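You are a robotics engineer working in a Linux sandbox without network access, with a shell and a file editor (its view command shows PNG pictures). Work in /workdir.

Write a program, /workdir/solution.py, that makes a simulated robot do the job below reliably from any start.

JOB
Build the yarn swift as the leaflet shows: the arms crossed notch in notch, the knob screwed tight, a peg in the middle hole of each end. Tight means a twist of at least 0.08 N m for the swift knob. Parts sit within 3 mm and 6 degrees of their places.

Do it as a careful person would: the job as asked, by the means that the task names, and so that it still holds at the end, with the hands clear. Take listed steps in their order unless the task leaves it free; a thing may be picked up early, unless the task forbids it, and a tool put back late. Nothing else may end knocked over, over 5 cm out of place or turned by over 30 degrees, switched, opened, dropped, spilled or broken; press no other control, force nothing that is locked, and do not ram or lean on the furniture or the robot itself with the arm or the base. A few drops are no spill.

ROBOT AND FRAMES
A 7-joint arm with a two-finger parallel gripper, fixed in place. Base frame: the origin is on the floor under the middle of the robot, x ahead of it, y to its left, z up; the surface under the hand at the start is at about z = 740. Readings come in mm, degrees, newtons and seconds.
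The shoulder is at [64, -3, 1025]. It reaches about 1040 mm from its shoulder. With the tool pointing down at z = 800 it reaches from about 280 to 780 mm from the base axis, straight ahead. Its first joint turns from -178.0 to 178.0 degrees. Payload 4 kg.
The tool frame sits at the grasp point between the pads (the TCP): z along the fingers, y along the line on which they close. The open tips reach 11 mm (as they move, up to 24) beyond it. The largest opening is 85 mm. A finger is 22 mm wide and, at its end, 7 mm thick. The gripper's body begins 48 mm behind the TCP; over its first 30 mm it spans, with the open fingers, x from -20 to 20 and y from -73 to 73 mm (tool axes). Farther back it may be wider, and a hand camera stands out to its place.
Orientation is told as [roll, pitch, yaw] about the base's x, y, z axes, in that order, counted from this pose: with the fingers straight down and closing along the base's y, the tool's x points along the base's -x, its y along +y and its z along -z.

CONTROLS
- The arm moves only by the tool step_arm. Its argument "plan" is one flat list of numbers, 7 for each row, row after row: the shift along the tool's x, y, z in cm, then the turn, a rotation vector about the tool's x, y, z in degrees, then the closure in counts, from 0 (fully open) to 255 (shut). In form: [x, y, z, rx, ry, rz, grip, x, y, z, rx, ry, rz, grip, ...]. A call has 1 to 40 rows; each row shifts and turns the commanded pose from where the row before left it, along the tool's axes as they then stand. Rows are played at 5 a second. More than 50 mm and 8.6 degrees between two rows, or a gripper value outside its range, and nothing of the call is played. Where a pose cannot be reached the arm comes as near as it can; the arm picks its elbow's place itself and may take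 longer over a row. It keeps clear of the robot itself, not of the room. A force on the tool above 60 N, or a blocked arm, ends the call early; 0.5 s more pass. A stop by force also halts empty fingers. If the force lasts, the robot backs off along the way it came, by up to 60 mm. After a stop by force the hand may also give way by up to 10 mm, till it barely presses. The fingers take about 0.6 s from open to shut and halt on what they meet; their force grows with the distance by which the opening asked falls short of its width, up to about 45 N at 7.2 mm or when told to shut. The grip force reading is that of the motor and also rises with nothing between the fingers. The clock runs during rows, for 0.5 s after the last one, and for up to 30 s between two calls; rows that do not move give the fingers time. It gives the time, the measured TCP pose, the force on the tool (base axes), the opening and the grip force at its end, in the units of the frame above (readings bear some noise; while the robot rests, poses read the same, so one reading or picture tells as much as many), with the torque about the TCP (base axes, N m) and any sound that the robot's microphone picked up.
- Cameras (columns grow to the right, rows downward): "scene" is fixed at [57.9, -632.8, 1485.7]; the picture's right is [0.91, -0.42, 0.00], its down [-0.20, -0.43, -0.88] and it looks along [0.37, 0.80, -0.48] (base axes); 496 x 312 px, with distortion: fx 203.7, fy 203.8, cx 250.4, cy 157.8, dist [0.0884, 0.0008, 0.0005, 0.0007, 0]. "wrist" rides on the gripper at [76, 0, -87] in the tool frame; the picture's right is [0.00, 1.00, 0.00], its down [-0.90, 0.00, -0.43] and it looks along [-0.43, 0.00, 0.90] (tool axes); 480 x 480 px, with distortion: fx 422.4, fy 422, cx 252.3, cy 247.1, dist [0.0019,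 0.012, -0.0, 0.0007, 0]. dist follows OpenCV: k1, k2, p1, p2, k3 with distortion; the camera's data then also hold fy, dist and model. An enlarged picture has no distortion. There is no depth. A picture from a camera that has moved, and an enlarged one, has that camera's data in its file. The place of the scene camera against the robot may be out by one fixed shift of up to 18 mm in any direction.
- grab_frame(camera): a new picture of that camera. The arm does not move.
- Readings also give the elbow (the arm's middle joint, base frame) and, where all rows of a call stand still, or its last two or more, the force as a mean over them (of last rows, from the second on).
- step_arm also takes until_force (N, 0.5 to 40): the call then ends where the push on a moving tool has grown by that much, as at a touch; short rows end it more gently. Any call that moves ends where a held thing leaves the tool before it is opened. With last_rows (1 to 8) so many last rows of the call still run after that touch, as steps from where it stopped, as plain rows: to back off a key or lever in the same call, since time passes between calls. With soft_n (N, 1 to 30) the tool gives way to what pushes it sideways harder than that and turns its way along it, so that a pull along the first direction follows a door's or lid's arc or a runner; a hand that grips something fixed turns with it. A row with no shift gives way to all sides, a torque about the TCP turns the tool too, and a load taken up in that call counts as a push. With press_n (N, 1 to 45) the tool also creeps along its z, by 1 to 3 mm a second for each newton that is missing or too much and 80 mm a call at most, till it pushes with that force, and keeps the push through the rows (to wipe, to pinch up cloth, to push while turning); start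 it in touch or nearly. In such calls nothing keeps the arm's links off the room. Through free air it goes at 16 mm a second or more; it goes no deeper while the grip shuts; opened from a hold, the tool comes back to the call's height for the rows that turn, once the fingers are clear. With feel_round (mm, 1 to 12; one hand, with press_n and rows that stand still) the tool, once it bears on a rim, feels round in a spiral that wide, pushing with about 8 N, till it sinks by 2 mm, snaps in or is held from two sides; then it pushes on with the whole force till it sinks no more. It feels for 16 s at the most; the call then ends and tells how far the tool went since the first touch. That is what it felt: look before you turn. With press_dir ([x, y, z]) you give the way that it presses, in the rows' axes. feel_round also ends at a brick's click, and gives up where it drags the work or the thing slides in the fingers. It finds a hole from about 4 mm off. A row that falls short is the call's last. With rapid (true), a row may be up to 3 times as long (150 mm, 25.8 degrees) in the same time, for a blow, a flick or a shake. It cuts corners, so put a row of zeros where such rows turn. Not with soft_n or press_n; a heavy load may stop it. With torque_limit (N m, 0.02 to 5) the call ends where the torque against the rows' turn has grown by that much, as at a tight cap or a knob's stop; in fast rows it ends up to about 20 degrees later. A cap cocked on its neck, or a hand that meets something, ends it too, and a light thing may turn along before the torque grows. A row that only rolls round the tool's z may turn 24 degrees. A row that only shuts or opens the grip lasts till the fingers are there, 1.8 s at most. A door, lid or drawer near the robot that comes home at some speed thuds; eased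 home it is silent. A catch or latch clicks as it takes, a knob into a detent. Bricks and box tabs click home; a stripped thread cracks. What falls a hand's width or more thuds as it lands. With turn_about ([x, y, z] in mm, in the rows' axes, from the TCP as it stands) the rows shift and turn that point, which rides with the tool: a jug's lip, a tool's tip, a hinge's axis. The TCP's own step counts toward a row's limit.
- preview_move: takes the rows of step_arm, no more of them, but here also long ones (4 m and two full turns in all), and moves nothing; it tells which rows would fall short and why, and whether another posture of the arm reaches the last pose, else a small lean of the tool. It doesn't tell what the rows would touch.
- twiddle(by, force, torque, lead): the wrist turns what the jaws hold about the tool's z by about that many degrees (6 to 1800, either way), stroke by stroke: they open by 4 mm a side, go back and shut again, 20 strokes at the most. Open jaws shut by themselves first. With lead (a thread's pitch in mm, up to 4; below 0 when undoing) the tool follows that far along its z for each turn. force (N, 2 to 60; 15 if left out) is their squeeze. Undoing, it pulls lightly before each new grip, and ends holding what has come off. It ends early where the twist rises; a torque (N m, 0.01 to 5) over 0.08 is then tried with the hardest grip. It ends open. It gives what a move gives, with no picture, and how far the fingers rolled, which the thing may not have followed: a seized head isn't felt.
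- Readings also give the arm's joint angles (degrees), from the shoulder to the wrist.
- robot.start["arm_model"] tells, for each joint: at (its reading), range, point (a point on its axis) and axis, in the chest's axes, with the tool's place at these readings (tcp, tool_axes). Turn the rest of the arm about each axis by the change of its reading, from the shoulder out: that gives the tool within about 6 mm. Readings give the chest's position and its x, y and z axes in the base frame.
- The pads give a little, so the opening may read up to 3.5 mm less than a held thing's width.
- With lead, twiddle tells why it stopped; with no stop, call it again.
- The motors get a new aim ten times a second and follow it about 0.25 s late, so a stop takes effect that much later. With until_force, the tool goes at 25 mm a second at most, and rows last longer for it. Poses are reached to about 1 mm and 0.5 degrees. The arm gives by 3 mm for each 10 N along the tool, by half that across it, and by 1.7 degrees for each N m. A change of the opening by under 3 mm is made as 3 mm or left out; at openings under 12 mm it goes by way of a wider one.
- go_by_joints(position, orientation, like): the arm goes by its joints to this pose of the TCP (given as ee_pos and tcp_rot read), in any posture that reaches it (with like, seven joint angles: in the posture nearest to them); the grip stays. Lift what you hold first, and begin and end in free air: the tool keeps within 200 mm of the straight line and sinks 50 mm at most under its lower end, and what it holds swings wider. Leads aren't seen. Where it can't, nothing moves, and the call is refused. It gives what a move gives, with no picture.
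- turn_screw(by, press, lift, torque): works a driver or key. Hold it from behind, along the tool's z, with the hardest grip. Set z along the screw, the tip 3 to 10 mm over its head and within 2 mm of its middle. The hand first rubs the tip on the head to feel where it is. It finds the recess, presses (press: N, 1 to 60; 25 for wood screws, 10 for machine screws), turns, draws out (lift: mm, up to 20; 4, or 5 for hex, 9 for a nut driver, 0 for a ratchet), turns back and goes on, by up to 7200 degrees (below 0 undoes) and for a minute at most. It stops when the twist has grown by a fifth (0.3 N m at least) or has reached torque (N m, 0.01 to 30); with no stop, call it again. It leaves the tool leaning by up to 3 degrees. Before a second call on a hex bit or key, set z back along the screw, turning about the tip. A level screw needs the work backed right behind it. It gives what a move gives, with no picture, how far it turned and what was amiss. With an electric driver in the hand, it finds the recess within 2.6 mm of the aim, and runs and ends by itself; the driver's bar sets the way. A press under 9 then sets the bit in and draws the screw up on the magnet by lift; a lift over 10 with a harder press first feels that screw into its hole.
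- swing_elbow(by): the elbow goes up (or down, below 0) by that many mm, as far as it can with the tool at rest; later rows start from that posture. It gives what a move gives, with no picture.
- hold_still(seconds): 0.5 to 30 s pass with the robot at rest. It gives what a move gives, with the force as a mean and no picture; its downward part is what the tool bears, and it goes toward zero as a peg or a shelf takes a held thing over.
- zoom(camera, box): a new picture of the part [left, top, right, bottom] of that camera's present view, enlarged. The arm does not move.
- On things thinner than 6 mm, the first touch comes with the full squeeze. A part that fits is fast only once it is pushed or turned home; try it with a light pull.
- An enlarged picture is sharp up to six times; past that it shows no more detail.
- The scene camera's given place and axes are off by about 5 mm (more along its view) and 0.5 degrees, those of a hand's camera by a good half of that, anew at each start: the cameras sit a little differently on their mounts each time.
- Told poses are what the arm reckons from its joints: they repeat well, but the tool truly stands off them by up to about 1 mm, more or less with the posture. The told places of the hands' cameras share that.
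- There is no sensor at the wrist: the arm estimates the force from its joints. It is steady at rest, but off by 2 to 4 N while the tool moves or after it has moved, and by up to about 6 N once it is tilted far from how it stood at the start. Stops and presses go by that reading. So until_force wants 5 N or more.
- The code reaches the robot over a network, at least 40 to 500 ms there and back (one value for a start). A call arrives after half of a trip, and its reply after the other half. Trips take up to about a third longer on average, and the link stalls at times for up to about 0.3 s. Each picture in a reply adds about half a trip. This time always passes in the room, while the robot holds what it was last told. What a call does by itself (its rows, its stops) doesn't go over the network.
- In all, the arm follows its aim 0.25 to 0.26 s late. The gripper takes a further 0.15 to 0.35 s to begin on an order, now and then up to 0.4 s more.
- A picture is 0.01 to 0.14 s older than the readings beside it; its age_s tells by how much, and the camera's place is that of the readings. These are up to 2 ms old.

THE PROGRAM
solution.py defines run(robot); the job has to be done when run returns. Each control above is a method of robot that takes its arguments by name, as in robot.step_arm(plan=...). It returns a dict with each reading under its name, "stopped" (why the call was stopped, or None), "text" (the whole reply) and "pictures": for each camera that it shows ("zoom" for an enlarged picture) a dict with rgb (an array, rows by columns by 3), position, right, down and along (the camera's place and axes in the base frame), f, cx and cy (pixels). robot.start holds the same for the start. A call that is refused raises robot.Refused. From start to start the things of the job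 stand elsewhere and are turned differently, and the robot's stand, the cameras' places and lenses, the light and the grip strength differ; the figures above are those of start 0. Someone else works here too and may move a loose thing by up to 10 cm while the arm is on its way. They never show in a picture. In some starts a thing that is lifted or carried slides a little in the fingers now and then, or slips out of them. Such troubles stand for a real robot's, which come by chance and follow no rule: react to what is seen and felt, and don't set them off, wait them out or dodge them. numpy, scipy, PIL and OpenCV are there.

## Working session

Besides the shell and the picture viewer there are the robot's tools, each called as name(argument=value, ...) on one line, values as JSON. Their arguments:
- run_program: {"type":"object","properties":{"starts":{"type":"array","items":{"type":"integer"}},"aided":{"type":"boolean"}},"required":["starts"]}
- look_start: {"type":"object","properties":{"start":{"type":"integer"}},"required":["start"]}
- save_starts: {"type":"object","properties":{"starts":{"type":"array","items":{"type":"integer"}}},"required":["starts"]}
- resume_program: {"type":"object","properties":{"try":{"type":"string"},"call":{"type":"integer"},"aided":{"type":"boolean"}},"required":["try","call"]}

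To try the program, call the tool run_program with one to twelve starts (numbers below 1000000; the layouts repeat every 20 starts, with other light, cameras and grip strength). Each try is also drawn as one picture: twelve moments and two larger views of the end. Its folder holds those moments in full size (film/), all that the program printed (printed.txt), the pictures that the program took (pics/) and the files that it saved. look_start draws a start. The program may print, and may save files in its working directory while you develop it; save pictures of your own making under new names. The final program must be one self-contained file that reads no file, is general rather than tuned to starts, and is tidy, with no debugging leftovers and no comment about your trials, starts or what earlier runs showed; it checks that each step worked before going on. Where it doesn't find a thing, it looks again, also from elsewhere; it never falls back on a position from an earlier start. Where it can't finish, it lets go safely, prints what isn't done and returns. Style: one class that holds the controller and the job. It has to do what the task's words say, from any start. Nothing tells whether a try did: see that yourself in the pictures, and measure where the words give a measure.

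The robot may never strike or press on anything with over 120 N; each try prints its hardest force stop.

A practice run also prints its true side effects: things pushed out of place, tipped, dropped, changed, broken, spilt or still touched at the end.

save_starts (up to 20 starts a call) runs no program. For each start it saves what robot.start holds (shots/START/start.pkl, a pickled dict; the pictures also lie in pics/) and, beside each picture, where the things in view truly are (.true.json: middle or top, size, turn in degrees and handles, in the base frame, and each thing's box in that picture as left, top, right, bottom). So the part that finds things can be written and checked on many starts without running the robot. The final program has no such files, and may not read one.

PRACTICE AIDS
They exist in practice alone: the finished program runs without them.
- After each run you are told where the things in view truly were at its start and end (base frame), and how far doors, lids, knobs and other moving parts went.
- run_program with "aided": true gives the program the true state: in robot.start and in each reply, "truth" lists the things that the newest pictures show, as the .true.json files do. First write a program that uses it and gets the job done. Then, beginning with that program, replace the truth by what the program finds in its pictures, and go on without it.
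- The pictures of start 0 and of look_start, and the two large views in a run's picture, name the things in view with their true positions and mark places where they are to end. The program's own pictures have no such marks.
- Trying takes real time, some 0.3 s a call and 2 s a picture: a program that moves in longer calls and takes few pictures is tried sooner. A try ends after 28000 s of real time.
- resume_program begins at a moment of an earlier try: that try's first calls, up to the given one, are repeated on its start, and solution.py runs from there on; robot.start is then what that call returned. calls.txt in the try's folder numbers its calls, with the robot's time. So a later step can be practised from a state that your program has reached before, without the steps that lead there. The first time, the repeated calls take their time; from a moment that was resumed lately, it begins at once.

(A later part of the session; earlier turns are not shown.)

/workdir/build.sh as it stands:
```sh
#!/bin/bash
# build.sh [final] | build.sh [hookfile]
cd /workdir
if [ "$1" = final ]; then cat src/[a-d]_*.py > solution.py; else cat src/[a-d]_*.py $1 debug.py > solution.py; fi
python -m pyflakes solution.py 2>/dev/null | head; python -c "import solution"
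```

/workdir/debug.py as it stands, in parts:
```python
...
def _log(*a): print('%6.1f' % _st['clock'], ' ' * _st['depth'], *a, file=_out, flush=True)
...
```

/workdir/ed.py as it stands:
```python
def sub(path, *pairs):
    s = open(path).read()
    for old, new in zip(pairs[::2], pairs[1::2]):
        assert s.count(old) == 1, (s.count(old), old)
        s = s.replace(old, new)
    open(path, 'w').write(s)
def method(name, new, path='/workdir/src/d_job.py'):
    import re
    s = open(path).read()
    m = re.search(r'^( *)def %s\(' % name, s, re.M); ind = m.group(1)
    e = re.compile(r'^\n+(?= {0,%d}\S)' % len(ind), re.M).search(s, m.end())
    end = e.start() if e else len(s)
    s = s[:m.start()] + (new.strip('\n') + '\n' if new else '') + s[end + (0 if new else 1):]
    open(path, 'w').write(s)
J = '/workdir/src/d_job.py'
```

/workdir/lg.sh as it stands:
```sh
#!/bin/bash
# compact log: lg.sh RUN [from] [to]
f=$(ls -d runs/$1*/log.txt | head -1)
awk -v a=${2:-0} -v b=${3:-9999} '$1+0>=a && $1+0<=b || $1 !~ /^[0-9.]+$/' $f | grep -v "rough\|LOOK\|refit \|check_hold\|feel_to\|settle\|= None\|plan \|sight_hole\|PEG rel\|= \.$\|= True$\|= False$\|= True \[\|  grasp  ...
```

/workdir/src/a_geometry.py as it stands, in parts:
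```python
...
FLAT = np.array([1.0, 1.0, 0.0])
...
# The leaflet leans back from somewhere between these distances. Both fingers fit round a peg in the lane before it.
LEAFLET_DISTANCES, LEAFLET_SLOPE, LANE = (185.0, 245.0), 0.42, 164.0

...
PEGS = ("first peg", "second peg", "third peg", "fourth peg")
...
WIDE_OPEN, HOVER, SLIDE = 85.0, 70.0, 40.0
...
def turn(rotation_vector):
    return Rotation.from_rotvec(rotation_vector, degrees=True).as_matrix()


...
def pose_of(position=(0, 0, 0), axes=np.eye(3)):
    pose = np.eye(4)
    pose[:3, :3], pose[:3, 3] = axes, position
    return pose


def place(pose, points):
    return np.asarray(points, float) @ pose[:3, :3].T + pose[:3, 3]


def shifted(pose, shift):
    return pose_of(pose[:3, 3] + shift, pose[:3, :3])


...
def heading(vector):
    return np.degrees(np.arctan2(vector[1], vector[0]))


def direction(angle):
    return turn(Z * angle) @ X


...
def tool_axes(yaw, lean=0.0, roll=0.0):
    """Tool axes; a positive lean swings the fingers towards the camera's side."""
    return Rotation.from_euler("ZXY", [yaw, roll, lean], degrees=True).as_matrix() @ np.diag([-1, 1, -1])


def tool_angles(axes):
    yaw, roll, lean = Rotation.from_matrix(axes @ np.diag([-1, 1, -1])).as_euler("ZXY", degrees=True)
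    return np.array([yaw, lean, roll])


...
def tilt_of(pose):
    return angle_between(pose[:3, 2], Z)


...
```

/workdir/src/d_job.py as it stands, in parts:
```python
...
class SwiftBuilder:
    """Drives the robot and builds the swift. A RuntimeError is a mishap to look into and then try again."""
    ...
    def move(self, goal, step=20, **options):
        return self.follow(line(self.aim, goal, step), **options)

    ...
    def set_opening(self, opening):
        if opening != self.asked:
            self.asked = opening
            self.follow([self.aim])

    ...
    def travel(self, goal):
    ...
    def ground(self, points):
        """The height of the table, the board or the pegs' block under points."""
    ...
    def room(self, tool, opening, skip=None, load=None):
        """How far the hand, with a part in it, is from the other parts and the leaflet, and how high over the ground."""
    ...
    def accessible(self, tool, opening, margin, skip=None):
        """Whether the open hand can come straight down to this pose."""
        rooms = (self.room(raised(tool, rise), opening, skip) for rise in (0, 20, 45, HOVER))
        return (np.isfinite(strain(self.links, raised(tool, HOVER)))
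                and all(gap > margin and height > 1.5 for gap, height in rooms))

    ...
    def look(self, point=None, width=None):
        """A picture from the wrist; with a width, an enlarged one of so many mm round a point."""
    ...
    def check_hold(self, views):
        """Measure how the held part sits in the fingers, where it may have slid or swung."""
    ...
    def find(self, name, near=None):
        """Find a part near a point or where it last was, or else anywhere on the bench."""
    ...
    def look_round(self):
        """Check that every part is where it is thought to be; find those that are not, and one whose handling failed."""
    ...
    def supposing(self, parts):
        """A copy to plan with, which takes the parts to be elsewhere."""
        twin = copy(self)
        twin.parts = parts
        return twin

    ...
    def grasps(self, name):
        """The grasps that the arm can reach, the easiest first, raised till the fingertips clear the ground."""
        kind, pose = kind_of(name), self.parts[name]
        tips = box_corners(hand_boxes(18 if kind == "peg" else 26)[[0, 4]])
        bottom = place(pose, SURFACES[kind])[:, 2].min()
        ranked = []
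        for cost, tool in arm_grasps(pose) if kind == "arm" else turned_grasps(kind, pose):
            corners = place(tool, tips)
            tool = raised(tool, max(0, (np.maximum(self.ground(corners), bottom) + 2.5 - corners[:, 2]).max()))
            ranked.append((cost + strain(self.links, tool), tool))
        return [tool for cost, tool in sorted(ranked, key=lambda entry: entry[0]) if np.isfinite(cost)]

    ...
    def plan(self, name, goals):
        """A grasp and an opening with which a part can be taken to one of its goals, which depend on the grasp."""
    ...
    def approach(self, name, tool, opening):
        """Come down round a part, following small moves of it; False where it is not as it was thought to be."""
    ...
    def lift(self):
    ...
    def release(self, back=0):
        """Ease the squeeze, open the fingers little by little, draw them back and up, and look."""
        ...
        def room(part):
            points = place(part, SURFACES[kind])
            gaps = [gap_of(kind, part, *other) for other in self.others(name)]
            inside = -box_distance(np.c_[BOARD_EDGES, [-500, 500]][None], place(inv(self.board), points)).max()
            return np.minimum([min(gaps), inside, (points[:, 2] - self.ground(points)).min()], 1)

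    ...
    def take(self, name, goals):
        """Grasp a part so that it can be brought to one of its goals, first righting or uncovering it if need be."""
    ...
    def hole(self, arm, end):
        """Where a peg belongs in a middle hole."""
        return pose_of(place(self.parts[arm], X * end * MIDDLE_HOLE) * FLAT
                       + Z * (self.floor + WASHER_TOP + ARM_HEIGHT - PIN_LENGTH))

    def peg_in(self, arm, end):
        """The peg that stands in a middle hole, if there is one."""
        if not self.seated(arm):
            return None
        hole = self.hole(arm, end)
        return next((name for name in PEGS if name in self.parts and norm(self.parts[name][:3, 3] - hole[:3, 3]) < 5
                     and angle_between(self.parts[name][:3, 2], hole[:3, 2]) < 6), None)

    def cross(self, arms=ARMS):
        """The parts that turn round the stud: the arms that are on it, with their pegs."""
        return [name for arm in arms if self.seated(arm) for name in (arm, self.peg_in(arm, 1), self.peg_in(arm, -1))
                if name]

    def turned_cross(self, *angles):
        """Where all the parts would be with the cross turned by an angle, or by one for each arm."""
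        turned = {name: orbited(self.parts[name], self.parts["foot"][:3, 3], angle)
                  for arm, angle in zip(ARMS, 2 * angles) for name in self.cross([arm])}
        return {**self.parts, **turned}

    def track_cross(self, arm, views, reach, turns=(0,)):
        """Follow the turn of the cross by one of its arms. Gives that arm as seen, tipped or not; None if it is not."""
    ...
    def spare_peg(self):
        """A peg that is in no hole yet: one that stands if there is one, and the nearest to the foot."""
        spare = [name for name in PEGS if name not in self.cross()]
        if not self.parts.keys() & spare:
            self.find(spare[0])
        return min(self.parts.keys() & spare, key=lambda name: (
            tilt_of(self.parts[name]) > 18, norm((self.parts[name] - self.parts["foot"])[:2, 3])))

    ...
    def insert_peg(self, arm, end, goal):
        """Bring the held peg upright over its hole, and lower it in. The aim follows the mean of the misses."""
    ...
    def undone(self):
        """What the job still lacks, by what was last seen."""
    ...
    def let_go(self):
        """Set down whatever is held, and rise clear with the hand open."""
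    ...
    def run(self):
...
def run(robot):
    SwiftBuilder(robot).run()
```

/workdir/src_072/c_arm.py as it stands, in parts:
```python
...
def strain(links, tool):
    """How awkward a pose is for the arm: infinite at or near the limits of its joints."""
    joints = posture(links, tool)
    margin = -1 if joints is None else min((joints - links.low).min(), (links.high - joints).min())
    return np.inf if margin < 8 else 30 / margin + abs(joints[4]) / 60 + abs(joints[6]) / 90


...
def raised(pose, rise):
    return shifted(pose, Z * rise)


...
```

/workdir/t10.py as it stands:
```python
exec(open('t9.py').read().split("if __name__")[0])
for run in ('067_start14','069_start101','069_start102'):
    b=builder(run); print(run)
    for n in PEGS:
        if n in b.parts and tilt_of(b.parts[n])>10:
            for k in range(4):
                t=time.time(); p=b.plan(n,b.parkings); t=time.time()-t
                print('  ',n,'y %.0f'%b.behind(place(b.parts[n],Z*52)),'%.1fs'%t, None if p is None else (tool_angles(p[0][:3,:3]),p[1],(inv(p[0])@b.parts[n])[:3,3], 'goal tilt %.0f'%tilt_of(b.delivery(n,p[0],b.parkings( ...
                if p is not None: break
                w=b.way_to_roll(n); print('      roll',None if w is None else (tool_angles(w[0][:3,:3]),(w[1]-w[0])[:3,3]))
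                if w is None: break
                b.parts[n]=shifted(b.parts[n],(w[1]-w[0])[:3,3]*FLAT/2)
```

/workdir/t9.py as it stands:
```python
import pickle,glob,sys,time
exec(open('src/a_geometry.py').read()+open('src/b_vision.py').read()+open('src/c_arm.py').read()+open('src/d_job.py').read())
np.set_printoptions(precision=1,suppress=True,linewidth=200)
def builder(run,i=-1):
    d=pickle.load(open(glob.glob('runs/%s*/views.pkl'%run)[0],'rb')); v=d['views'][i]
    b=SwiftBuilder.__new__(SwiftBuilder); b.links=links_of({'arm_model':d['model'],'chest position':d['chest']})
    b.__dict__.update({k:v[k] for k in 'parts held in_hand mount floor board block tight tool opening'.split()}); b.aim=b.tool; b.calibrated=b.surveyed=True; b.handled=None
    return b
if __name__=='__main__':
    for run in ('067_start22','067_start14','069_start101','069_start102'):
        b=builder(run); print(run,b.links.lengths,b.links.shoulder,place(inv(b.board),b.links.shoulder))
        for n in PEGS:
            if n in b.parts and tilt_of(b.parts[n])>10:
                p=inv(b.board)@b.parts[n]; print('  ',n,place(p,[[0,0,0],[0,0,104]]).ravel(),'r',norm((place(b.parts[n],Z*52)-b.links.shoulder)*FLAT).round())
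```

```bash
cd /workdir; cat > t11.py <<'E'
exec(open('t9.py').read().split("if __name__")[0])
b=builder('069_start102'); n='third peg'
b.parts[n]=shifted(b.parts[n],-22*b.board[:3,1])
for m in b.parts: print(m,place(inv(b.board),b.parts[m][:3,3]))
for a in (0,20,-20,32,-32,45,-45):
    tw=b.supposing(b.turned_cross(a)); t=time.time(); p=tw.plan(n,tw.parkings); print(a,'%.1f'%(time.time()-t),None if p is None else (tool_angles(p[0][:3,:3]),p[1],(inv(p[0])@b.parts[n])[:3,3]))
for t in b.grasps(n)[:60:2]: print(tool_angles(t[:3,:3]),(inv(t)@b.parts[n])[:3,3],np.array([b.room(raised(t,r),24) for r in (0,20,45,70)]).ravel(),'%.1f'%strain(b.links,raised(t,70)))
E
python t11.py
```

```text
foot [1.  0.3 0. ]
upper arm [ 1.6 -0.2 49. ]
first peg [-149.7    5.6   44.8]
fourth peg [   1.5 -150.2   44. ]
knob [ 1.1  0.1 59.1]
lower arm [ 1.4  0.7 49. ]
second peg [  1.6 149.8  44. ]
third peg [ -4.  166.9   0.8]
0 1.6 (array([-41.1, -28. ,  15. ]), 24.0, array([-62.7,  -2.8,  59.9]))
20 2.3 None
-20 1.5 (array([-41.1, -28. ,  15. ]), 24.0, array([-62.7,  -2.8,  59.9]))
32 2.0 None
-32 1.7 (array([138.9, -15. , -15. ]), 24.0, array([67.6,  2.1,  6. ]))
45 1.7 (array([138.9,   0. , -15. ]), 24.0, array([41. ,  1.2, 21.5]))
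-45 1.8 (array([138.9,   0. , -15. ]), 24.0, array([41. ,  1.2, 21.5]))
[-41.1 -15.    9. ] [-71.8  -1.1  42. ] [-1.6  2.3  6.8 22.3 17.3 47.3 27.8 72.3] inf
[138.9   0.   -9. ] [68.   0.5 20.1] [-21.9   2.3 -22.   22.3   1.5  47.3  26.2  72.3] 3.9
[138.9  15.   -9. ] [64.4  0.7 40.1] [-5.4  2.3  1.5 22.3 17.2 47.3 27.7 72.3] 4.8
[-41.1 -15.    9. ] [-79.6  -1.1  44.1] [-1.1  2.3  7.3 22.3 17.8 47.3 28.3 72.3] inf
[138.9   0.   -9. ] [76.   0.5 20.1] [-21.9   2.3 -21.9  22.3   1.5  47.3  26.2  72.3] 3.9
[138.9  15.   -9. ] [72.1  0.7 42.1] [-1.2  2.3  4.2 22.3 17.7 47.3 28.2 72.3] 5.1
[-41.1 -15.    9. ] [-45.8  -1.   35. ] [-3.3  2.3  5.1 22.3 15.6 47.3 26.1 72.3] 4.4
[-41.1  -0.    9. ] [-49.   -0.5  20.1] [-3.6  2.3  2.5 22.3  2.5 47.3 19.7 72.3] 4.2
[-41.1 -28.   15. ] [-62.7  -2.8  59.9] [ 1.2  2.   9.7 22.  20.8 47.  31.3 72. ] 2.8
[-41.1 -15.   15. ] [-71.5  -2.1  43.3] [ 1.9  2.   9.7 22.  25.  47.  35.5 72. ] 2.3
[138.9   0.  -15. ] [68.   1.2 21.5] [-22.    2.  -21.3  22.    2.8  47.   27.   72. ] 2.0
[138.9  15.  -15. ] [64.   1.6 41.4] [-6.1  2.   3.5 22.  25.1 47.  35.6 72. ] 2.5
[-41.1 -40.   15. ] [-51.4  -3.2  72.5] [-3.2  1.9  5.2 21.9 15.7 46.9 26.2 71.9] inf
[-41.1  30.   15. ] [-69.8  -1.9 -13. ] [-39.1   2.  -37.5  22.  -24.6  47.   -7.2  72. ] 4.0
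[138.9 -28.  -15. ] [ 71.5   2.8 -11.4] [-38.    2.  -32.8  22.  -20.9  47.   -5.3  72. ] 3.2
[138.9 -15.  -15. ] [75.3  2.1  4. ] [-18.3   2.  -18.6  22.  -13.   47.   10.3  72. ] 2.3
[-41.1  -0.   15. ] [-84.   -1.2  21.5] [ 2.7  2.   9.6 22.  25.9 47.  36.4 72. ] 2.0
[-41.1  15.   15. ] [-82.8  -1.6   2.1] [-0.7  2.   4.3 22.  10.6 47.  18.4 72. ] 2.7
[-41.1  30.   15. ] [-76.7  -1.9 -17. ] [-37.1   2.  -31.3  22.  -19.2  47.   -6.1  72. ] 3.8
[138.9 -28.  -15. ] [40.6  2.8  5. ] [-33.6   2.  -33.7  22.  -15.5  47.  -15.9  72. ] 4.5
[138.9 -15.  -15. ] [41.5  2.1 13. ] [-37.4   2.  -32.8  22.  -12.   47.   -2.5  72. ] 2.5
[-41.1  -0.   15. ] [-49.   -1.2  21.5] [ 2.5  2.   2.5 22.   2.5 47.  20.7 72. ] 2.1
[138.9  15.  -15. ] [37.9  1.6 34.4] [-21.2   2.   -3.5  22.   19.8  47.   23.3  72. ] 2.5
[138.9  30.  -15. ] [31.5  1.9 45.5] [ 0.   2.   8.4 22.  18.9 47.  25.3 72. ] 3.2
[-41.1 -28.   20. ] [-62.4  -4.   60.6] [ 0.1  1.7  9.6 21.7 25.6 46.7 36.1 71.7] 2.2
[138.9 -15.  -20. ] [67.8  3.2  6.9] [-15.1   1.7 -12.2  21.7  -9.2  46.7   9.4  71.7] 2.0
[138.9   0.  -20. ] [68.   2.  22.6] [-17.2   1.7 -17.5  21.7   4.6  46.7  28.1  71.7] 1.7
[-41.1 -40.   20. ] [-51.   -4.6  73. ] [-0.5  1.7  9.1 21.7 21.  46.7 31.5 71.7] 2.8
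[138.9  15.  -20. ] [63.7  2.5 42.4] [-6.2  1.7  5.8 21.7 26.8 46.7 37.3 71.7] 2.3
[138.9  30.  -20. ] [54.4  2.9 59.8] [ 1.2  1.7 10.2 21.7 26.3 46.7 36.8 71.7] 3.0
```

```bash
cd /workdir; cat > /tmp/e.py <<'E'
from ed import *
A='/workdir/src/a_geometry.py'
sub(A,'(185.0, 245.0), 0.42, 164.0','(188.0, 245.0), 0.42, 163.0')
sub(J,'''            corners = place(tool, tips)
            tool = raised(tool, max(0, (np.maximum(self.ground(corners), bottom) + 2.5 - corners[:, 2]).max()))
''','''            corners, up = place(tool, tips), Z - tool[2, 1] * tool[:3, 1]
            tool = shifted(tool, up / up[2] * max(0, (np.maximum(self.ground(corners), bottom) + 2.5 - corners[:, 2]).max()))
''')
E
PYTHONPATH=. python /tmp/e.py; python t10.py
cat > h_loop2.py <<'E'

LIMIT = 2600
def TT(b):
    T = _st['truth']
    A = [t for t in T if t['name'] == 'swift arm']; P = [t for t in T if t['name'] == 'swift peg']
    return ' '.join('%d/%d' % (t['yaw'], min(t['tilt'], 180 - t['tilt'])) for t in A) + '|' + ' '.join('%d/%d' % (t['centre'][2] - 845, t['tilt']) for t in P)
def down(): return sum(t['name'] == 'swift peg' and t['tilt'] > 20 for t in _st['truth'])
_fp = SwiftBuilder.fit_peg
def _fit_peg(b, arm, end):
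    t0 = _st['clock']
    try: _fp(b, arm, end)
    except RuntimeError as e: _log('RES EVENT first', arm, e, TT(b)); raise
    _log('RES ok first', arm, '%.0f' % (_st['clock'] - t0), TT(b))
    if len(b.cross()) != 4: return
    while _st['n'] < CYCLES:
        _st['n'] += 1; name, stage = b.peg_in(arm, end), 'pull'; _st['bare'] = True; t0 = _st['clock']
        try:
            b.parts[name] = b.hole(arm, end); h = heading(b.parts[arm][:3, 0])
            tools = [pose_of(b.parts[name][:3, 3] + Z * 72, tool_axes(h + y, 15)) for y in (90, -90)]
            tool = min(tools, key=lambda t: strain(b.links, t))
            if not b.approach(name, tool, 38): raise RuntimeError('approach')
            b.set_opening(0); b.held, b.in_hand = name, inv(b.tool) @ b.parts[name]; g = b.tool.copy(); goal = b.parts[name]
            for z in range(2, 19, 2): b.move(raised(g, z), gain=0)
            b.move(raised(g, 34), 5); b.move(shifted(raised(g, 50), (20, -20, 0))); b.check_hold([b.look()]); s0 = TT(b)
            if down(): raise RuntimeError('flung')
            stage = 'lower'; b.insert_peg(arm, end, goal); s1 = TT(b)
            if down(): raise RuntimeError('flung')
            stage = 'release'; view = b.release()
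            if down() or b.heard_fall: raise RuntimeError('flung')
            b.track_cross(arm, [view], 5); b.parts[name], b.handled = b.hole(arm, end), None
            _log('RES ok', _st['n'], '%.0f' % (_st['clock'] - t0), s0, '>', s1, '>', TT(b))
        except (RuntimeError, b.robot.Refused) as e:
            _log('RES EVENT', _st['n'], stage, e, TT(b)); raise
        finally: _st['bare'] = False
SwiftBuilder.fit_peg = _fit_peg
def HOOK(b):
    b.run(); _log('RES job', b.undone(), TT(b)); return True
CYCLES = 6
E
./build.sh h_loop2.py
```

```text
067_start14
   first peg y 123 0.3s (array([144.9,  15. ,   0. ]), 38.0, array([65. ,  0. , 37.7]), 'goal tilt 90')
   second peg y -121 0.1s (array([110.7,  50. ,  -9. ]), 38.0, array([42.8,  0. , 82.2]), 'goal tilt 0')
   third peg y 111 0.2s (array([-12.9, -28. ,   0. ]), 38.0, array([-64.4,   0. ,  56.8]), 'goal tilt 90')
069_start101
   second peg y 174 2.6s (array([126.1,  -0. , -15. ]), 24.0, array([-76. ,   0. ,  21.8]), 'goal tilt 90')
   fourth peg y 34 5.5s None
      roll None
069_start102
   third peg y 186 1.3s None
      roll (array([-131.1,   22. ,    0. ]), array([-17.7, -20.3,  -5.2]))
   third peg y 172 5.8s None
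      roll (array([-131.1,   22. ,    0. ]), array([-11.6, -13.2,  -3.4]))
   third peg y 163 1.6s (array([-41.1, -15. ,   9. ]), 24.0, array([-71.8,  -0. ,  42.2]), 'goal tilt 90')
```

run_program(starts=[105,106,107,108], aided=true)

```text
start 105: the program ran to its end; ended at 1863 s after 1177 calls; force stops 0; side effects: none; picture: runs/072_start105/film.png
truly, at the start (base frame, mm): swift arm middle [466.0, 268.0, 758.0], turned -45.0 degrees; swift arm middle [506.0, 309.0, 758.0], turned -45.0 degrees; swift peg middle [367.0, 516.0, 802.0], turned -45.0 degrees; swift peg middle [324.0, 558.0, 802.0], turned -45.0 degrees; swift peg middle [416.0, 565.0, 802.0], turned -45.0 degrees; swift peg middle [374.0, 608.0, 802.0], turned -45.0 degrees; swift knob middle [797.0, 313.0, 762.0], turned 57.0 degrees
truly, at the end (base frame, mm): swift arm middle [586.0, 389.0, 798.0], turned -41.0 degrees; swift arm middle [586.0, 389.0, 798.0], turned 47.0 degrees; swift peg middle [688.0, 499.0, 845.0], turned -134.0 degrees; swift peg middle [484.0, 278.0, 845.0], turned -146.0 degrees; swift peg middle [472.0, 487.0, 845.0], turned 78.0 degrees; swift peg middle [700.0, 290.0, 845.0], turned -79.0 degrees; swift knob middle [586.0, 388.0, 822.0], turned 170.0 degrees; yarn swift project board middle [561.0, 364.0, 752.0], turned -45.0 degrees; swift foot middle [586.0, 388.0, 785.0], turned -45.0 degrees
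Trying again, as the third peg slipped out of the fingers.
Trying again, as flung.
Trying again, as flung.
Trying again, as flung.
Trying again, as flung.
Trying again, as flung.
Trying again, as flung.
The swift is built.

start 106: the program ran to its end; ended at 1178 s after 852 calls; force stops 0; side effects: none; picture: runs/072_start106/film.png
truly, at the start (base frame, mm): swift arm middle [395.0, 127.0, 758.0], turned -45.0 degrees; swift arm middle [436.0, 167.0, 758.0], turned -45.0 degrees; swift peg middle [296.0, 374.0, 802.0], turned -45.0 degrees; swift peg middle [254.0, 417.0, 802.0], turned -45.0 degrees; swift peg middle [346.0, 424.0, 802.0], turned -45.0 degrees; swift peg middle [303.0, 466.0, 802.0], turned -45.0 degrees; swift knob middle [612.0, 13.0, 762.0], turned 180.0 degrees; yarn swift project board middle [491.0, 222.0, 752.0], turned -45.0 degrees; swift foot middle [515.0, 247.0, 785.0], turned -45.0 degrees
truly, at the end (base frame, mm): swift arm middle [516.0, 247.0, 798.0], turned -45.0 degrees; swift arm middle [516.0, 247.0, 798.0], turned 45.0 degrees; swift peg middle [409.0, 141.0, 845.0], turned -71.0 degrees; swift peg middle [410.0, 353.0, 845.0], turned -164.0 degrees; swift peg middle [622.0, 352.0, 845.0], turned -167.0 degrees; swift peg middle [622.0, 141.0, 845.0], turned -60.0 degrees; swift knob middle [516.0, 247.0, 822.0], turned -123.0 degrees; swift foot middle [516.0, 247.0, 785.0], turned -45.0 degrees; yarn swift project board middle [491.0, 222.0, 752.0], turned -45.0 degrees; yarn swift leaflet middle [744.0, 458.0, 873.0], turned -40.0 degrees
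The swift is built.

start 107: the program ran to its end; ended at 1042 s after 877 calls; force stops 0; side effects: none; picture: runs/072_start107/film.png
truly, at the start (base frame, mm): swift arm middle [513.0, 116.0, 758.0], turned -43.0 degrees; swift arm middle [542.0, 202.0, 758.0], turned -45.0 degrees; swift peg middle [402.0, 410.0, 802.0], turned -45.0 degrees; swift peg middle [360.0, 452.0, 802.0], turned -45.0 degrees; swift peg middle [452.0, 459.0, 802.0], turned -45.0 degrees; swift peg middle [409.0, 502.0, 802.0], turned -45.0 degrees; swift knob middle [751.0, 61.0, 762.0], turned 90.0 degrees; yarn swift project board middle [597.0, 258.0, 752.0], turned -45.0 degrees; swift foot middle [621.0, 282.0, 785.0], turned -45.0 degrees
truly, at the end (base frame, mm): swift arm middle [621.0, 282.0, 798.0], turned -45.0 degrees; swift arm middle [622.0, 282.0, 798.0], turned 46.0 degrees; swift peg middle [517.0, 175.0, 845.0], turned -173.0 degrees; swift peg middle [728.0, 176.0, 845.0], turned -59.0 degrees; swift peg middle [726.0, 390.0, 845.0], turned -77.0 degrees; swift peg middle [515.0, 388.0, 845.0], turned -60.0 degrees; swift knob middle [622.0, 282.0, 822.0], turned 150.0 degrees; yarn swift project board middle [597.0, 258.0, 752.0], turned -45.0 degrees; swift foot middle [622.0, 282.0, 785.0], turned -45.0 degrees
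The swift is built.

start 108: the program ran to its end; ended at 1688 s after 1119 calls; force stops 0; side effects: none; picture: runs/072_start108/film.png
truly, at the start (base frame, mm): swift arm middle [360.0, 233.0, 758.0], turned -45.0 degrees; swift arm middle [400.0, 273.0, 758.0], turned -45.0 degrees; swift peg middle [261.0, 480.0, 802.0], turned -45.0 degrees; swift peg middle [218.0, 523.0, 802.0], turned -45.0 degrees; swift peg middle [310.0, 530.0, 802.0], turned -45.0 degrees; swift peg middle [268.0, 572.0, 802.0], turned -45.0 degrees; swift knob middle [661.0, 263.0, 762.0], turned 129.0 degrees; swift foot middle [480.0, 353.0, 785.0], turned -45.0 degrees; yarn swift project board middle [455.0, 328.0, 752.0], turned -45.0 degrees
truly, at the end (base frame, mm): swift arm middle [480.0, 354.0, 798.0], turned -46.0 degrees; swift arm middle [480.0, 354.0, 798.0], turned 45.0 degrees; swift peg middle [374.0, 248.0, 845.0], turned -23.0 degrees; swift peg middle [375.0, 460.0, 845.0], turned -76.0 degrees; swift peg middle [586.0, 246.0, 845.0], turned -158.0 degrees; swift peg middle [587.0, 459.0, 845.0], turned -161.0 degrees; swift knob middle [480.0, 353.0, 822.0], turned 169.0 degrees; swift foot middle [480.0, 353.0, 785.0], turned -45.0 degrees; yarn swift project board middle [455.0, 328.0, 752.0], turned -45.0 degrees
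Trying again, as the upper arm does not sit on the stud.
Trying again, as flung.
Trying again, as flung.
Trying again, as flung.
Trying again, as flung.
The swift is built.
```

```bash
cd /workdir; grep "RES" runs/072_start10*/log.txt | sed 's/runs.072_start//; s/log.txt://' | cut -c1-170
```

```text
105/ 491.1   RES EVENT first upper arm the third peg slipped out of the fingers -45/0 45/0|-43/0 -43/0 -88/90 -43/0
105/ 599.7   RES ok first upper arm 72 -45/0 45/0|0/0 -43/0 -88/90 -43/0
105/ 664.9   RES ok first upper arm 65 -45/0 46/0|0/0 -43/0 -88/90 0/0
105/ 691.5   RES EVENT 1 pull flung -45/0 46/0|0/0 -43/0 -88/90 50/0
105/ 800.9   RES ok first upper arm 60 -45/0 46/0|0/0 -43/0 -88/90 0/0
105/ 827.4   RES EVENT 2 pull flung -45/0 46/0|0/0 -43/0 -88/90 50/0
105/ 943.1   RES ok first upper arm 66 -45/0 46/0|0/0 -43/0 -88/90 0/0
105/ 966.5   RES EVENT 3 pull flung -45/0 46/0|0/0 -43/0 -88/90 50/0
105/1079.3   RES ok first upper arm 63 -45/0 46/0|0/0 -43/0 -88/90 0/0
105/1105.8   RES EVENT 4 pull flung -45/0 46/0|0/0 -43/0 -88/90 50/0
105/1199.2   RES ok first upper arm 54 -45/0 46/0|0/0 0/0 -88/90 -88/90
105/1224.2   RES EVENT 5 pull flung -44/0 46/0|0/0 50/0 -88/90 -88/90
105/1338.5   RES ok first upper arm 64 -44/0 46/0|0/0 0/0 -88/90 -88/90
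105/1361.9   RES EVENT 6 pull flung -44/0 46/0|0/0 50/0 -88/90 -88/90
105/1478.7   RES ok first upper arm 64 -44/0 46/0|0/0 0/0 -88/90 -88/90
105/1587.3   RES ok first lower arm 109 -44/0 46/0|0/0 0/0 -88/90 0/0
105/1824.5   RES ok first lower arm 237 -26/0 66/0|0/0 0/0 0/0 0/0
105/1863.0  RES job [] -41/0 47/0|0/0 0/0 0/0 0/0
106/ 521.6   RES ok first upper arm 88 -45/0 45/0|-43/0 -43/0 0/0 -43/0
106/ 590.5   RES ok first upper arm 69 -45/0 45/0|0/0 -43/0 0/0 -43/0
106/ 673.3   RES ok 1 83 -45/0 45/0|50/0 -43/0 0/0 -43/0 > -45/0 45/0|0/0 -43/0 0/0 -43/0 > -45/0 45/0|0/0 -43/0 0/0 -43/0
106/ 738.1   RES ok 2 65 -45/0 45/0|51/0 -43/0 0/0 -43/0 > -45/0 45/0|1/0 -43/0 0/0 -43/0 > -45/0 45/0|0/0 -43/0 0/0 -43/0
106/ 802.4   RES ok 3 64 -45/0 45/0|50/0 -43/0 0/0 -43/0 > -45/0 45/0|0/0 -43/0 0/0 -43/0 > -45/0 45/0|0/0 -43/0 0/0 -43/0
106/ 887.3   RES ok 4 85 -45/0 45/0|50/0 -43/0 0/0 -43/0 > -45/0 45/0|0/1 -43/0 0/0 -43/0 > -45/0 45/0|0/0 -43/0 0/0 -43/0
106/ 946.2   RES ok 5 59 -45/0 45/0|50/0 -43/0 0/0 -43/0 > -45/0 45/0|1/0 -43/0 0/0 -43/0 > -45/0 45/0|0/0 -43/0 0/0 -43/0
106/1003.9   RES ok 6 58 -45/0 45/0|50/0 -43/0 0/0 -43/0 > -45/0 45/0|1/0 -43/0 0/0 -43/0 > -45/0 45/0|0/0 -43/0 0/0 -43/0
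106/1082.4   RES ok first lower arm 79 -45/0 45/0|0/0 -43/0 0/0 0/0
106/1156.4   RES ok first lower arm 74 -45/0 45/0|0/0 0/0 0/0 0/0
106/1178.1  RES job [] -45/0 45/0|0/0 0/0 0/0 0/0
107/ 480.9   RES ok first upper arm 76 -45/0 45/0|-43/0 -43/0 0/0 -43/0
107/ 529.9   RES ok first upper arm 49 -45/0 45/0|0/0 -43/0 0/0 -43/0
107/ 579.8   RES ok 1 50 -45/0 45/0|50/0 -43/0 0/0 -43/0 > -45/0 45/0|1/0 -43/0 0/0 -43/0 > -45/0 45/0|0/0 -43/0 0/0 -43/0
107/ 627.8   RES ok 2 48 -45/0 45/0|49/0 -43/0 0/0 -43/0 > -45/0 45/0|2/1 -43/0 0/0 -43/0 > -45/0 45/0|0/0 -43/0 0/0 -43/0
107/ 684.8   RES ok 3 57 -45/0 45/0|50/0 -43/0 0/0 -43/0 > -45/0 45/0|2/0 -43/0 0/0 -43/0 > -45/0 45/0|0/0 -43/0 0/0 -43/0
107/ 736.2   RES ok 4 51 -45/0 45/0|50/0 -43/0 0/0 -43/0 > -45/0 45/0|1/0 -43/0 0/0 -43/0 > -45/0 46/0|0/0 -43/0 0/0 -43/0
107/ 838.5   RES ok 5 102 -45/0 45/2|50/0 -43/0 -4/2 -43/0 > -45/0 46/0|2/0 -43/0 0/0 -43/0 > -45/0 46/0|0/0 -43/0 0/0 -43/0
107/ 896.9   RES ok 6 58 -45/0 46/0|50/0 -43/0 0/0 -43/0 > -45/0 46/0|1/0 -43/0 0/0 -43/0 > -45/0 46/0|0/0 -43/0 0/0 -43/0
107/ 965.4   RES ok first lower arm 68 -45/0 46/0|0/0 -43/0 0/0 0/0
107/1022.0   RES ok first lower arm 57 -45/0 46/0|0/0 0/0 0/0 0/0
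107/1042.1  RES job [] -45/0 46/0|0/0 0/0 0/0 0/0
108/ 534.8   RES ok first upper arm 59 -44/0 46/0|-43/0 -43/0 0/0 -43/0
108/ 588.3   RES ok first upper arm 54 -44/0 46/0|0/0 -43/0 0/0 -43/0
108/ 642.1   RES ok 1 54 -44/0 46/0|50/0 -43/0 0/0 -43/0 > -44/0 46/0|1/0 -43/0 0/0 -43/0 > -44/0 46/0|0/0 -43/0 0/0 -43/0
108/ 703.9   RES ok 2 62 -44/0 46/0|50/0 -43/0 0/0 -43/0 > -44/0 46/0|1/0 -43/0 0/0 -43/0 > -44/0 46/0|0/0 -43/0 0/0 -43/0
108/ 762.9   RES EVENT 3 release flung -44/0 44/0|0/0 -43/0 -88/90 -43/0
108/1055.0   RES ok first upper arm 57 -45/0 44/0|0/0 -43/0 -88/90 0/0
108/1080.8   RES EVENT 4 pull flung -45/0 44/0|0/0 -43/0 -88/90 50/0
108/1213.2   RES ok first upper arm 78 -45/0 44/0|0/0 -43/0 -88/90 0/0
108/1238.8   RES EVENT 5 pull flung -45/0 45/0|0/0 -43/0 -88/90 50/1
108/1352.8   RES ok first upper arm 61 -45/0 45/0|0/0 -43/0 -88/90 0/0
108/1376.9   RES EVENT 6 pull flung -46/0 44/3|-6/3 -43/0 -88/90 50/0
108/1505.0   RES ok first upper arm 74 -46/0 45/0|0/0 -43/0 -88/90 0/0
108/1558.8   RES ok first lower arm 54 -46/0 44/0|0/0 0/0 -88/90 0/0
108/1660.3   RES ok first lower arm 102 -46/0 45/0|0/0 0/0 0/0 0/0
108/1688.2  RES job [] -46/0 45/0|0/0 0/0 0/0 0/0
```

```bash
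cd /workdir; grep -n "!!" runs/072_start10[58]/log.txt | cut -c1-160; echo; awk '$1+0>=745 && $1+0<=764' runs/072_start108/log.txt | grep -v "LOOK\|check_hold\|sight_hole" | cut -c1-170 | tail -32
```

```text
runs/072_start105/log.txt:275: 491.1   !! insert_peg RuntimeError('the third peg slipped out of the fingers') 
runs/072_start105/log.txt:546: 691.5  !! fit_peg RuntimeError('flung') 
runs/072_start105/log.txt:712: 827.4  !! fit_peg RuntimeError('flung') 
runs/072_start105/log.txt:892: 966.5  !! fit_peg RuntimeError('flung') 
runs/072_start105/log.txt:1066:1105.8  !! fit_peg RuntimeError('flung') 
runs/072_start105/log.txt:1070:1109.5   !! put_down RuntimeError('the fourth peg slipped out of the fingers') 
runs/072_start105/log.txt:1196:1224.2  !! fit_peg RuntimeError('flung') 
runs/072_start105/log.txt:1370:1361.9  !! fit_peg RuntimeError('flung') 
runs/072_start108/log.txt:158: 199.2  !! fit_arm RuntimeError('the upper arm does not sit on the stud') 
runs/072_start108/log.txt:667: 762.9  !! fit_peg RuntimeError('flung') 
runs/072_start108/log.txt:990:1080.8  !! fit_peg RuntimeError('flung') 
runs/072_start108/log.txt:1196:1238.8  !! fit_peg RuntimeError('flung') 
runs/072_start108/log.txt:1362:1376.9  !! fit_peg RuntimeError('flung') 

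 745.3       PEG rel r -0.18 t -0.13 z -1.48 mouth z -0.03 sc 0.95 [0, 0]
 747.2       PEG rel r -0.15 t 0.07 z -3.56 mouth z -0.15 sc 0.96 [0, 0]
 748.9       PEG rel r -0.10 t 0.09 z -5.57 mouth z 0.06 sc 0.96 [0, 0]
 750.7       PEG rel r -0.09 t 0.08 z -7.55 mouth z 0.14 sc 0.95 [0, 0]
 752.5       PEG rel r -0.09 t 0.10 z -9.53 mouth z -0.18 sc 0.95 [0, 0]
 754.2       PEG rel r 0.44 t 0.41 z -12.02 mouth z 0.31 sc 0.95 [0, 0]
 756.0       PEG rel r 0.38 t 0.45 z -13.26 mouth z -0.05 sc 0.94 [0, 0]
 756.0   release
 760.0    STOP  thud, thud [375.3, 246.7, 865.7] [-0.6, -1.6, 0.0] 
 762.9     = .
 762.9   RES EVENT 3 release flung -44/0 44/0|0/0 -43/0 -88/90 -43/0
 762.9  !! fit_peg RuntimeError('flung') 
 762.9  let_go
 763.9   unwind
```

```bash
cd /workdir; ./lg.sh 072_start105 1105 1150 170 | head -40; echo; ./lg.sh 072_start105 1590 1830 170 | grep -v "in hand\|lower_peg" | head -60
```

```text
1105.8 in hand [-18.69 0.32 69.55] [ 14.79 -0.05 -55.36] sc 0.86 w 15.9 err [-0.4 0.2 -0.7] tilt 0 yaw -147.0
1105.8 RES EVENT 4 pull flung -45/0 46/0|0/0 -43/0 -88/90 50/0
1105.8 !! fit_peg RuntimeError('flung') 
1105.8 let_go
1105.8 put_down
1109.5 STOP stopped in row 14: the held thing left the tool None [600.7, 241.0, 872.4] [-0.3, 0.2, 0.4] 
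1109.5 !! put_down RuntimeError('the fourth peg slipped out of the fingers') 
1116.3 look_round
1126.4 = True sc 0.91 n 31 [586.02 388.32 748.51] [-0. -0. 57.3] h0.0 err [ 0. 0.3 -0.5] tilt 0 yaw -45.0
1126.4 find fourth peg
1145.5 = True sc 0.76 n 285 [580.55 244.21 757.37] [ 29.2 -49.3 -0.01] h31.8 err [0. 0.5 0.4] tilt 90 yaw -150.0
1145.5 = True sc 0.76 n 285 [580.55 244.21 757.37] [ 29.2 -49.3 -0.01] h31.8 err [0. 0.5 0.4] tilt 90 yaw -150.0
1145.5 fit_peg upper arm 1

1612.7 tip third peg
1612.7 park third peg
1627.7 = True sc 0.89 n 104 [498.44 542.37 757.3 ] [ 52.65 -22.62 -0.04] h88.4 err [-0.8 0.8 0.3] tilt 90 yaw -114.0
1631.5 = True sc 0.91 n 150 [498.64 542.05 757.18] [ 52.64 -22.62 -0.22] h132.7 err [-0.6 0.5 -0. ] tilt 90 yaw -114.0
1637.4 put_down
1666.2 release 30
1673.2 = True sc 0.86 n 132 [649.17 180.6 757.49] [-6.64 56.91 -0.55] h-111.1 err [-0.9 -0.7 -0. ] tilt 90 yaw 6.0
1673.2 find third peg
1689.9 = False sc 0.26 n 77
1697.3 = True sc 0.84 n 292 [649.56 180.98 757.35] [-6.67 56.91 -0.01] h-2.6 err [-0.5 -0.4 0.3] tilt 90 yaw 6.0
1697.3 = True sc 0.84 n 292 [649.56 180.98 757.35] [-6.67 56.91 -0.01] h-2.6 err [-0.5 -0.4 0.3] tilt 90 yaw 6.0
1697.3 tip third peg
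1697.3 park third peg
1718.1 = True sc 0.86 n 166 [649.67 181.61 757.4 ] [-6.67 56.91 -0.01] h-8.4 err [-0.4 0.3 0.4] tilt 90 yaw 6.0
1721.8 = True sc 0.79 n 157 [649.6 181.91 757.36] [-6.67 56.91 -0.04] h-30.4 err [-0.5 0.6 0.3] tilt 90 yaw 6.0
1727.7 put_down
1741.1 release 30
1748.5 = True sc 0.83 n 143 [611.15 264.75 748.35] [ 0.16 -0.05 57.3 ] h96.2 err [-0.7 1.7 -0.7] tilt 0 yaw 57.0
1748.5 = True sc 0.83 n 143 [611.35 264.36 748.51] [ 0. 0. 57.3] h96.2 err [-0.6 1.4 -0.5] tilt 0 yaw 57.0
1754.9 = True sc 0.95 n 162 [611.54 263.09 748.42] [ 0.14 0.01 57.3 ] h96.2 err [-0.3 0.1 -0.6] tilt 0 yaw 57.0
1758.6 = True sc 0.95 n 164 [611.36 262.82 748.27] [ 0.15 -0.01 57.3 ] h96.2 err [-0.5 -0.2 -0.7] tilt 0 yaw 57.0
1767.4 insert_peg lower arm 1 <449.7 450.2 792.5|132.2 180.0 -0.0>
1817.8 release
1824.5 = True sc 0.93 n 144 [451.21 453.13 791.05] [ 0.14 0.11 57.3 ] h-0.0 err [-0.7 -0.8 -1.9] tilt 0 yaw 93.0
1824.5 RES ok first lower arm 237 -26/0 66/0|0/0 0/0 0/0 0/0
1824.5 turn_cross -18.992685634261306
```

```bash
cd /workdir; awk '$1+0>=150 && $1+0<=260' runs/072_start108/log.txt | grep -v "check_hold" | cut -c1-190 | head -90; echo; awk '$1+0>=728 && $1+0<=757' runs/072_start108/log.txt | grep "LOOK\|in hand\|lower_peg" | grep -v " 115" | cut -c1-150
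```

```text
 152.5    LOOK 20 <456.9 375.1 891.3|135.9 -0.2 0.0> 
 152.5     = .
 152.5   refit lower arm . . 3 .
 152.5     = True sc 0.50 n 94 [480.52 352.95 798.79] ax [ 0.01  0.21 57.3 ] h 136.1 err [ 1.5 -0.1  0.8] tilt 0 yaw -44.0
 152.5   refit lower arm . . 2
 152.5     = True sc 0.88 n 102 [480.03 353.31 797.84] ax [ 0.  -0.  57.3] h 136.0 err [ 1.   0.3 -0.2] tilt 0 yaw -44.0
 152.5  fit_arm upper arm
 152.5   take upper arm .
 152.5    grasp upper arm .
 152.5     plan upper arm .
 152.5       = .
 155.6     LOOK 21 <377.8 295.5 845.2|135.4 -0.3 -0.0> 
 155.6     refit upper arm . . 4 .
 155.6       = True sc 0.69 n 98 [400.76 273.42 757.85] ax [ -0.02   0.01 -57.3 ] h 135.3 err [ 0.8  0.4 -0.1] tilt 180 yaw -45.0
 155.6     feel_to <378.0 295.9 780.9|135.3 -0.0 0.0>
 159.3       = True [-0.01 -0.32 -0.27 -0.23 -0.09  0.17] F [-0.1, -0.5, -0.5]
 159.3     LOOK 22 <378.0 295.6 780.6|135.5 0.2 0.1> 
 159.3     refit upper arm . . 4 .
 159.3       = True sc 0.60 n 50 [400.72 273.51 757.85] ax [ -0.02   0.01 -57.3 ] h 135.4 err [ 0.7  0.5 -0.1] tilt 180 yaw -45.0
 159.3     settle <377.9 296.0 774.9|135.4 -0.0 0.0> .
 166.2       = None [ 0.06 -0.27  0.14 -0.01  0.13 -0.2 ] F [-0.3, -0.1, 0.7]
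 168.1      = True
 168.1   lift
 168.1    feel_to <378.0 295.9 799.9|135.3 -0.1 0.0>
 170.2      = True [-0.29  0.43 -0.69  0.06  0.15 -0.12] F [-0.3, 0.3, -1.3]
 170.2    LOOK 23 <377.7 296.3 799.2|135.2 -0.2 0.1> 
 170.2      in hand [32.19 -0.55 17.02] [ 0.1 -0.2 57.3] sc 0.89 w 26.0 err [0.9 0.  0.1] tilt 180 yaw -45.0
 177.8   LOOK 24 <425.5 361.0 867.0|-134.2 0.0 0.0> 
 177.8     in hand [32.16 -0.57 20.75] [-3.7  -0.19 57.18] sc 0.78 w 26.0 err [-0.5  0.5  0.2] tilt 177 yaw 46.0
 177.8   refit foot . . 3
 177.8     = True sc 0.87 n 58 [479.94 354.05 748.84] ax [ 0.  -0.  57.3] h 0.0 err [-0.1  1.1 -0.2] tilt 0 yaw -45.0
 177.8   refit lower arm . . 3 .
 177.8     = True sc 0.34 n 54 [479.4  353.89 797.84] ax [ 0.  -0.  57.3] h 136.1 err [ 0.4  0.9 -0.2] tilt 0 yaw -44.0
 180.7   settle <456.5 329.6 850.5|-134.2 3.7 0.2> .
 184.0     = None [ 0.23  0.34 -0.17  0.21 -0.21  0.05] F [-0.3, 0.3, -0.5]
 184.0   feel_to <456.5 329.6 816.8|-134.2 3.7 0.2> 1.5 6
 188.3    STOP stopped in row 18: the force on the tool changed by as much as was asked None [456.3, 329.4, 829.4] [-1.2, 0.0, 0.7] 
 189.7    STOP stopped in row 4: the force on the tool changed by as much as was asked None [456.3, 329.4, 829.6] [-1.0, -0.6, 1.0] 
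 189.7     = False [-0.17 -0.16 12.83  0.07 -0.35  0.04] F [-1.0, -0.6, 1.0]
 193.7   STOP stopped in row 2: it sank and bears again, or is held from two sides None [456.8, 329.0, 818.9] [-0.7, 0.0, 1.2] 
 193.7   release
 199.2    LOOK 25 <456.9 329.1 888.7|-133.9 5.0 0.0> 
 199.2     = .
 199.2   refit upper arm . . 3 .
 199.2     = True sc 0.43 n 73 [480.71 354.45 800.92] ax [  0.38   0.69 -57.29] h -133.6 err [0.7 1.4 2.9] tilt 180 yaw 46.0
 199.2  !! fit_arm RuntimeError('the upper arm does not sit on the stud') 
 199.2  let_go
 200.4   unwind
 205.0  look_round
 207.0   LOOK 26 <459.2 336.3 1051.8|-139.7 24.8 0.2> 
 210.0   LOOK 27 <343.9 450.3 1052.0|-122.2 25.0 0.1> 
 214.1   LOOK 28 <576.4 223.3 1052.1|-156.4 24.9 0.0> 
 214.1   refit foot . . 5
 214.1     = True sc 0.86 n 62 [480.34 353.08 748.84] ax [ 0.  -0.  57.3] h 0.0 err [ 0.3  0.1 -0.2] tilt 0 yaw -45.0
 214.1   find upper arm
 219.2    LOOK 29 <461.0 337.9 1102.9|-140.1 25.3 0.1> 
 219.2    rough upper arm 1 0.55 0.51 0.50 0.50 [579.22 463.59 753.25] ax [ 41.36 -39.49   3.6 ] h 46.3
 219.2    rough upper arm 1 0.44 0.43 0.36 0.29 [662.99 494.71 755.59] ax [-8.38 28.64 48.92] h 31.3
 219.2    rough upper arm 1 0.46 0.45 0.41 0.41 [379.38 651.79 762.34] ax [-24.72 -29.59  42.39] h 135.8
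 219.2    rough upper arm 1 0.59 0.54 0.51 0.41 [622.78 547.84 749.75] ax [-0.96 -0.07 57.29] h 62.4
 219.2    rough upper arm 1 0.92 0.92 0.33 0.21 [480.36 352.91 798.23] ax [ 0.2  -0.01 57.3 ] h 46.3
 219.2    rough upper arm 1 0.89 [480.38 352.94 798.25] ax [ -0.33   0.1  -57.3 ] h -133.7
 219.2    rough upper arm 1 0.53 0.53 0.50 0.50 [485.56 359.84 759.02] ax [  5.35   6.45 -56.68] h -134.0
 219.2    confirm upper arm .
 239.0     LOOK 30 <460.2 334.9 1012.7|-140.1 25.1 0.1> 
 242.8     LOOK 31 <441.4 244.8 980.9|-109.8 49.9 -0.2> 
 242.8     rough upper arm 2 0.90 0.90 0.90 0.18 [480.4  352.85 797.79] ax [-0.75  0.58 57.29] h 46.3
 242.8     rough upper arm 2 0.92 0.91 0.91 0.91 [480.34 352.81 797.74] ax [  0.72  -0.47 -57.29] h 46.3
 242.8      = True sc 0.92 n 242 [480.34 352.81 797.74] ax [  0.72  -0.47 -57.29] h 46.3 err [ 0.3 -0.2 -0.3] tilt 180 yaw 46.0
 242.8  fit_knob
 242.8   take knob .
 242.8    grasp knob .
 242.8     plan knob .
 242.8       = .
 252.9     LOOK 32 <660.8 261.9 844.1|-150.0 0.0 0.0> 
 252.9     refit knob . . 4 .
 252.9       = True sc 0.88 n 66 [660.75 263.22 748.83] ax [-0.01 -0.01 57.3 ] h 0.1 err [-0.3  0.2 -0.2] tilt 0 yaw 129.0
 252.9     feel_to <660.7 263.2 780.8|-150.0 0.0 -0.0>
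 256.6       = True [-0.24 -0.32 -0.17 -0.01  0.01  0.  ] F [-1.2, -0.7, 1.7]
 256.6     LOOK 33 <660.5 262.9 780.6|-150.0 0.0 0.0> 
 256.6     refit knob . . 4 .
 256.6       = True sc 0.90 n 66 [660.99 263.1  748.91] ax [-0.01 -0.01 57.3 ] h 0.1 err [-0.   0.1 -0.1] tilt 0 yaw 129.0
 256.6     settle <661.0 263.1 774.8|-150.0 0.0 -0.0> .

 729.9   LOOK 160 <395.9 227.1 914.9|-44.4 15.0 -0.2> 
 729.9     in hand [-18.6   -0.16  69.72] [ 14.89  -0.27 -55.33] sc 0.87 w 16.5 err [ 0.5 -0.1 -0.3] tilt 0 yaw 8.0
 732.2     LOOK 161 <376.1 245.0 899.1|-44.4 15.0 -0.2> 
 732.2       in hand [-18.61  -0.1   69.67] [ 14.93  -0.29 -55.32] sc 0.91 w 16.5 err [ 0.7 -0.2 -0. ] tilt 0 yaw 8.0
 732.2    lower_peg upper arm -1 <375.8 246.9 878.9|-44.4 15.1 -0.3> 0.14083333333333334
 736.0      LOOK 163 <376.0 247.0 883.4|-44.4 15.0 -0.2> 
 736.0        in hand [-18.51  -0.09  69.61] [ 14.9   -0.28 -55.33] sc 0.89 w 16.5 err [ 0.6 -0.1 -0.6] tilt 0 yaw 8.0
 736.0    lower_peg upper arm -1 <375.3 246.7 878.9|-44.4 15.1 -0.3> 0.15166666666666667
 739.5      LOOK 165 <375.6 246.6 883.4|-44.4 15.0 -0.2> 
 739.5        in hand [-18.53  -0.14  69.64] [ 14.91  -0.25 -55.33] sc 0.89 w 16.5 err [ 0.2 -0.6 -0.7] tilt 0 yaw 8.0
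 741.4      LOOK 167 <375.6 246.8 881.2|-44.4 15.0 -0.2> 
 741.4        in hand [-18.53  -0.13  69.65] [ 14.9   -0.27 -55.33] sc 0.90 w 16.5 err [ 0.2 -0.4 -0.9] tilt 0 yaw 8.0
 743.6      LOOK 169 <375.5 247.1 879.6|-44.4 15.0 -0.2> 
 745.3      LOOK 171 <375.1 247.1 877.4|-44.4 15.0 -0.2> 
 747.2      LOOK 173 <375.0 247.1 875.2|-44.4 15.0 -0.2> 
 748.9      LOOK 175 <375.3 247.1 873.4|-44.4 15.0 -0.2> 
 750.7      LOOK 177 <375.4 247.1 871.5|-44.4 15.0 -0.2> 
 752.5      LOOK 179 <375.2 247.0 869.2|-44.4 15.0 -0.2> 
 754.2      LOOK 181 <375.1 246.5 867.2|-44.4 15.0 -0.2> 
 756.0      LOOK 183 <375.2 246.3 865.6|-44.4 15.0 -0.2> 
```

```bash
cd /workdir; cat > h_drop.py <<'E'

LIMIT = 2200
def TT(b):
    P = [t for t in _st['truth'] if t['name'] == 'swift peg' and t['tilt'] > 10]
    L = [t for t in _st['truth'] if 'leaf' in t['name']]
    return ' '.join('%s/%d' % (place(inv(b.board), t['centre']).round(), t['tilt']) for t in P) + ''.join(' leaf %s %s' % (t['centre'], t['yaw']) for t in L)
class Done(Exception): pass
def HOOK(b):
    def stop(*a): raise Done
    b.fit_peg = stop
    try: b.run()
    except Done: pass
    rng = np.random.default_rng(int(b.board[0, 3] * 10)); name = b.spare_peg()
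    stay = lambda tool: [b.parts[name]]
    for k in range(CYCLES + 1):
        t0 = _st['clock']
        for attempt in range(3):
            try:
                b.take(name, stay); b.lift(); break
            except (RuntimeError, b.robot.Refused) as e:
                _log('RES   mishap', e); b.let_go(); b.look_round()
            except LookupError as e:
                _log('RES   FAILED', e, TT(b)); b.let_go(); b.parts.pop(name, None)
                name = min([n for n in PEGS if n in b.parts], key=lambda n: tilt_of(b.parts[n]))
        _log('RES held', k, 'after %.0f' % (_st['clock'] - t0), TT(b))
        if k == CYCLES: break
        for _ in range(3000):
            side = rng.choice([-1, 1]); way = direction(heading(b.board[:3, 0]) + 90 + side * rng.uniform(45, 95))
            pin = place(b.board, (-side * rng.uniform(45, 130) * rng.choice([1, -0.6]), rng.uniform(140, 185), 3))
            goal = pose_of(pin, turn(np.cross(Z, way) * rng.uniform(14, 24)) @ turn(Z * rng.uniform(0, 360)))
            tool = goal @ inv(b.in_hand)
            if abs(tool[:3, 0] @ way) > 0.5 and np.isfinite(strain(b.links, tool)) and b.accessible(tool, 38, 5, name) and b.room(tool, 16, name, b.in_hand)[0] > 8: break
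        else: _log('RES no drop'); break
        try:
            b.travel(raised(tool, 30)); b.move(tool, 5); b.release(); b.set_opening(WIDE_OPEN); b.find(name)
        except (RuntimeError, LookupError) as e:
            _log('RES   drop', e); b.let_go(); b.look_round()
            if name not in b.parts: name = min([n for n in PEGS if n in b.parts], key=lambda n: tilt_of(b.parts[n]))
        p = inv(b.board) @ b.parts[name]
        _log('RES dropped', place(p, [[0, 0, 0], [0, 0, 104]]).ravel().round(), 'r %.0f' % norm((place(b.parts[name], Z * 52) - b.links.shoulder) * FLAT), TT(b))
    b.let_go(); return True
CYCLES = 5
E
./build.sh h_drop.py
```

```text
(no output)
```

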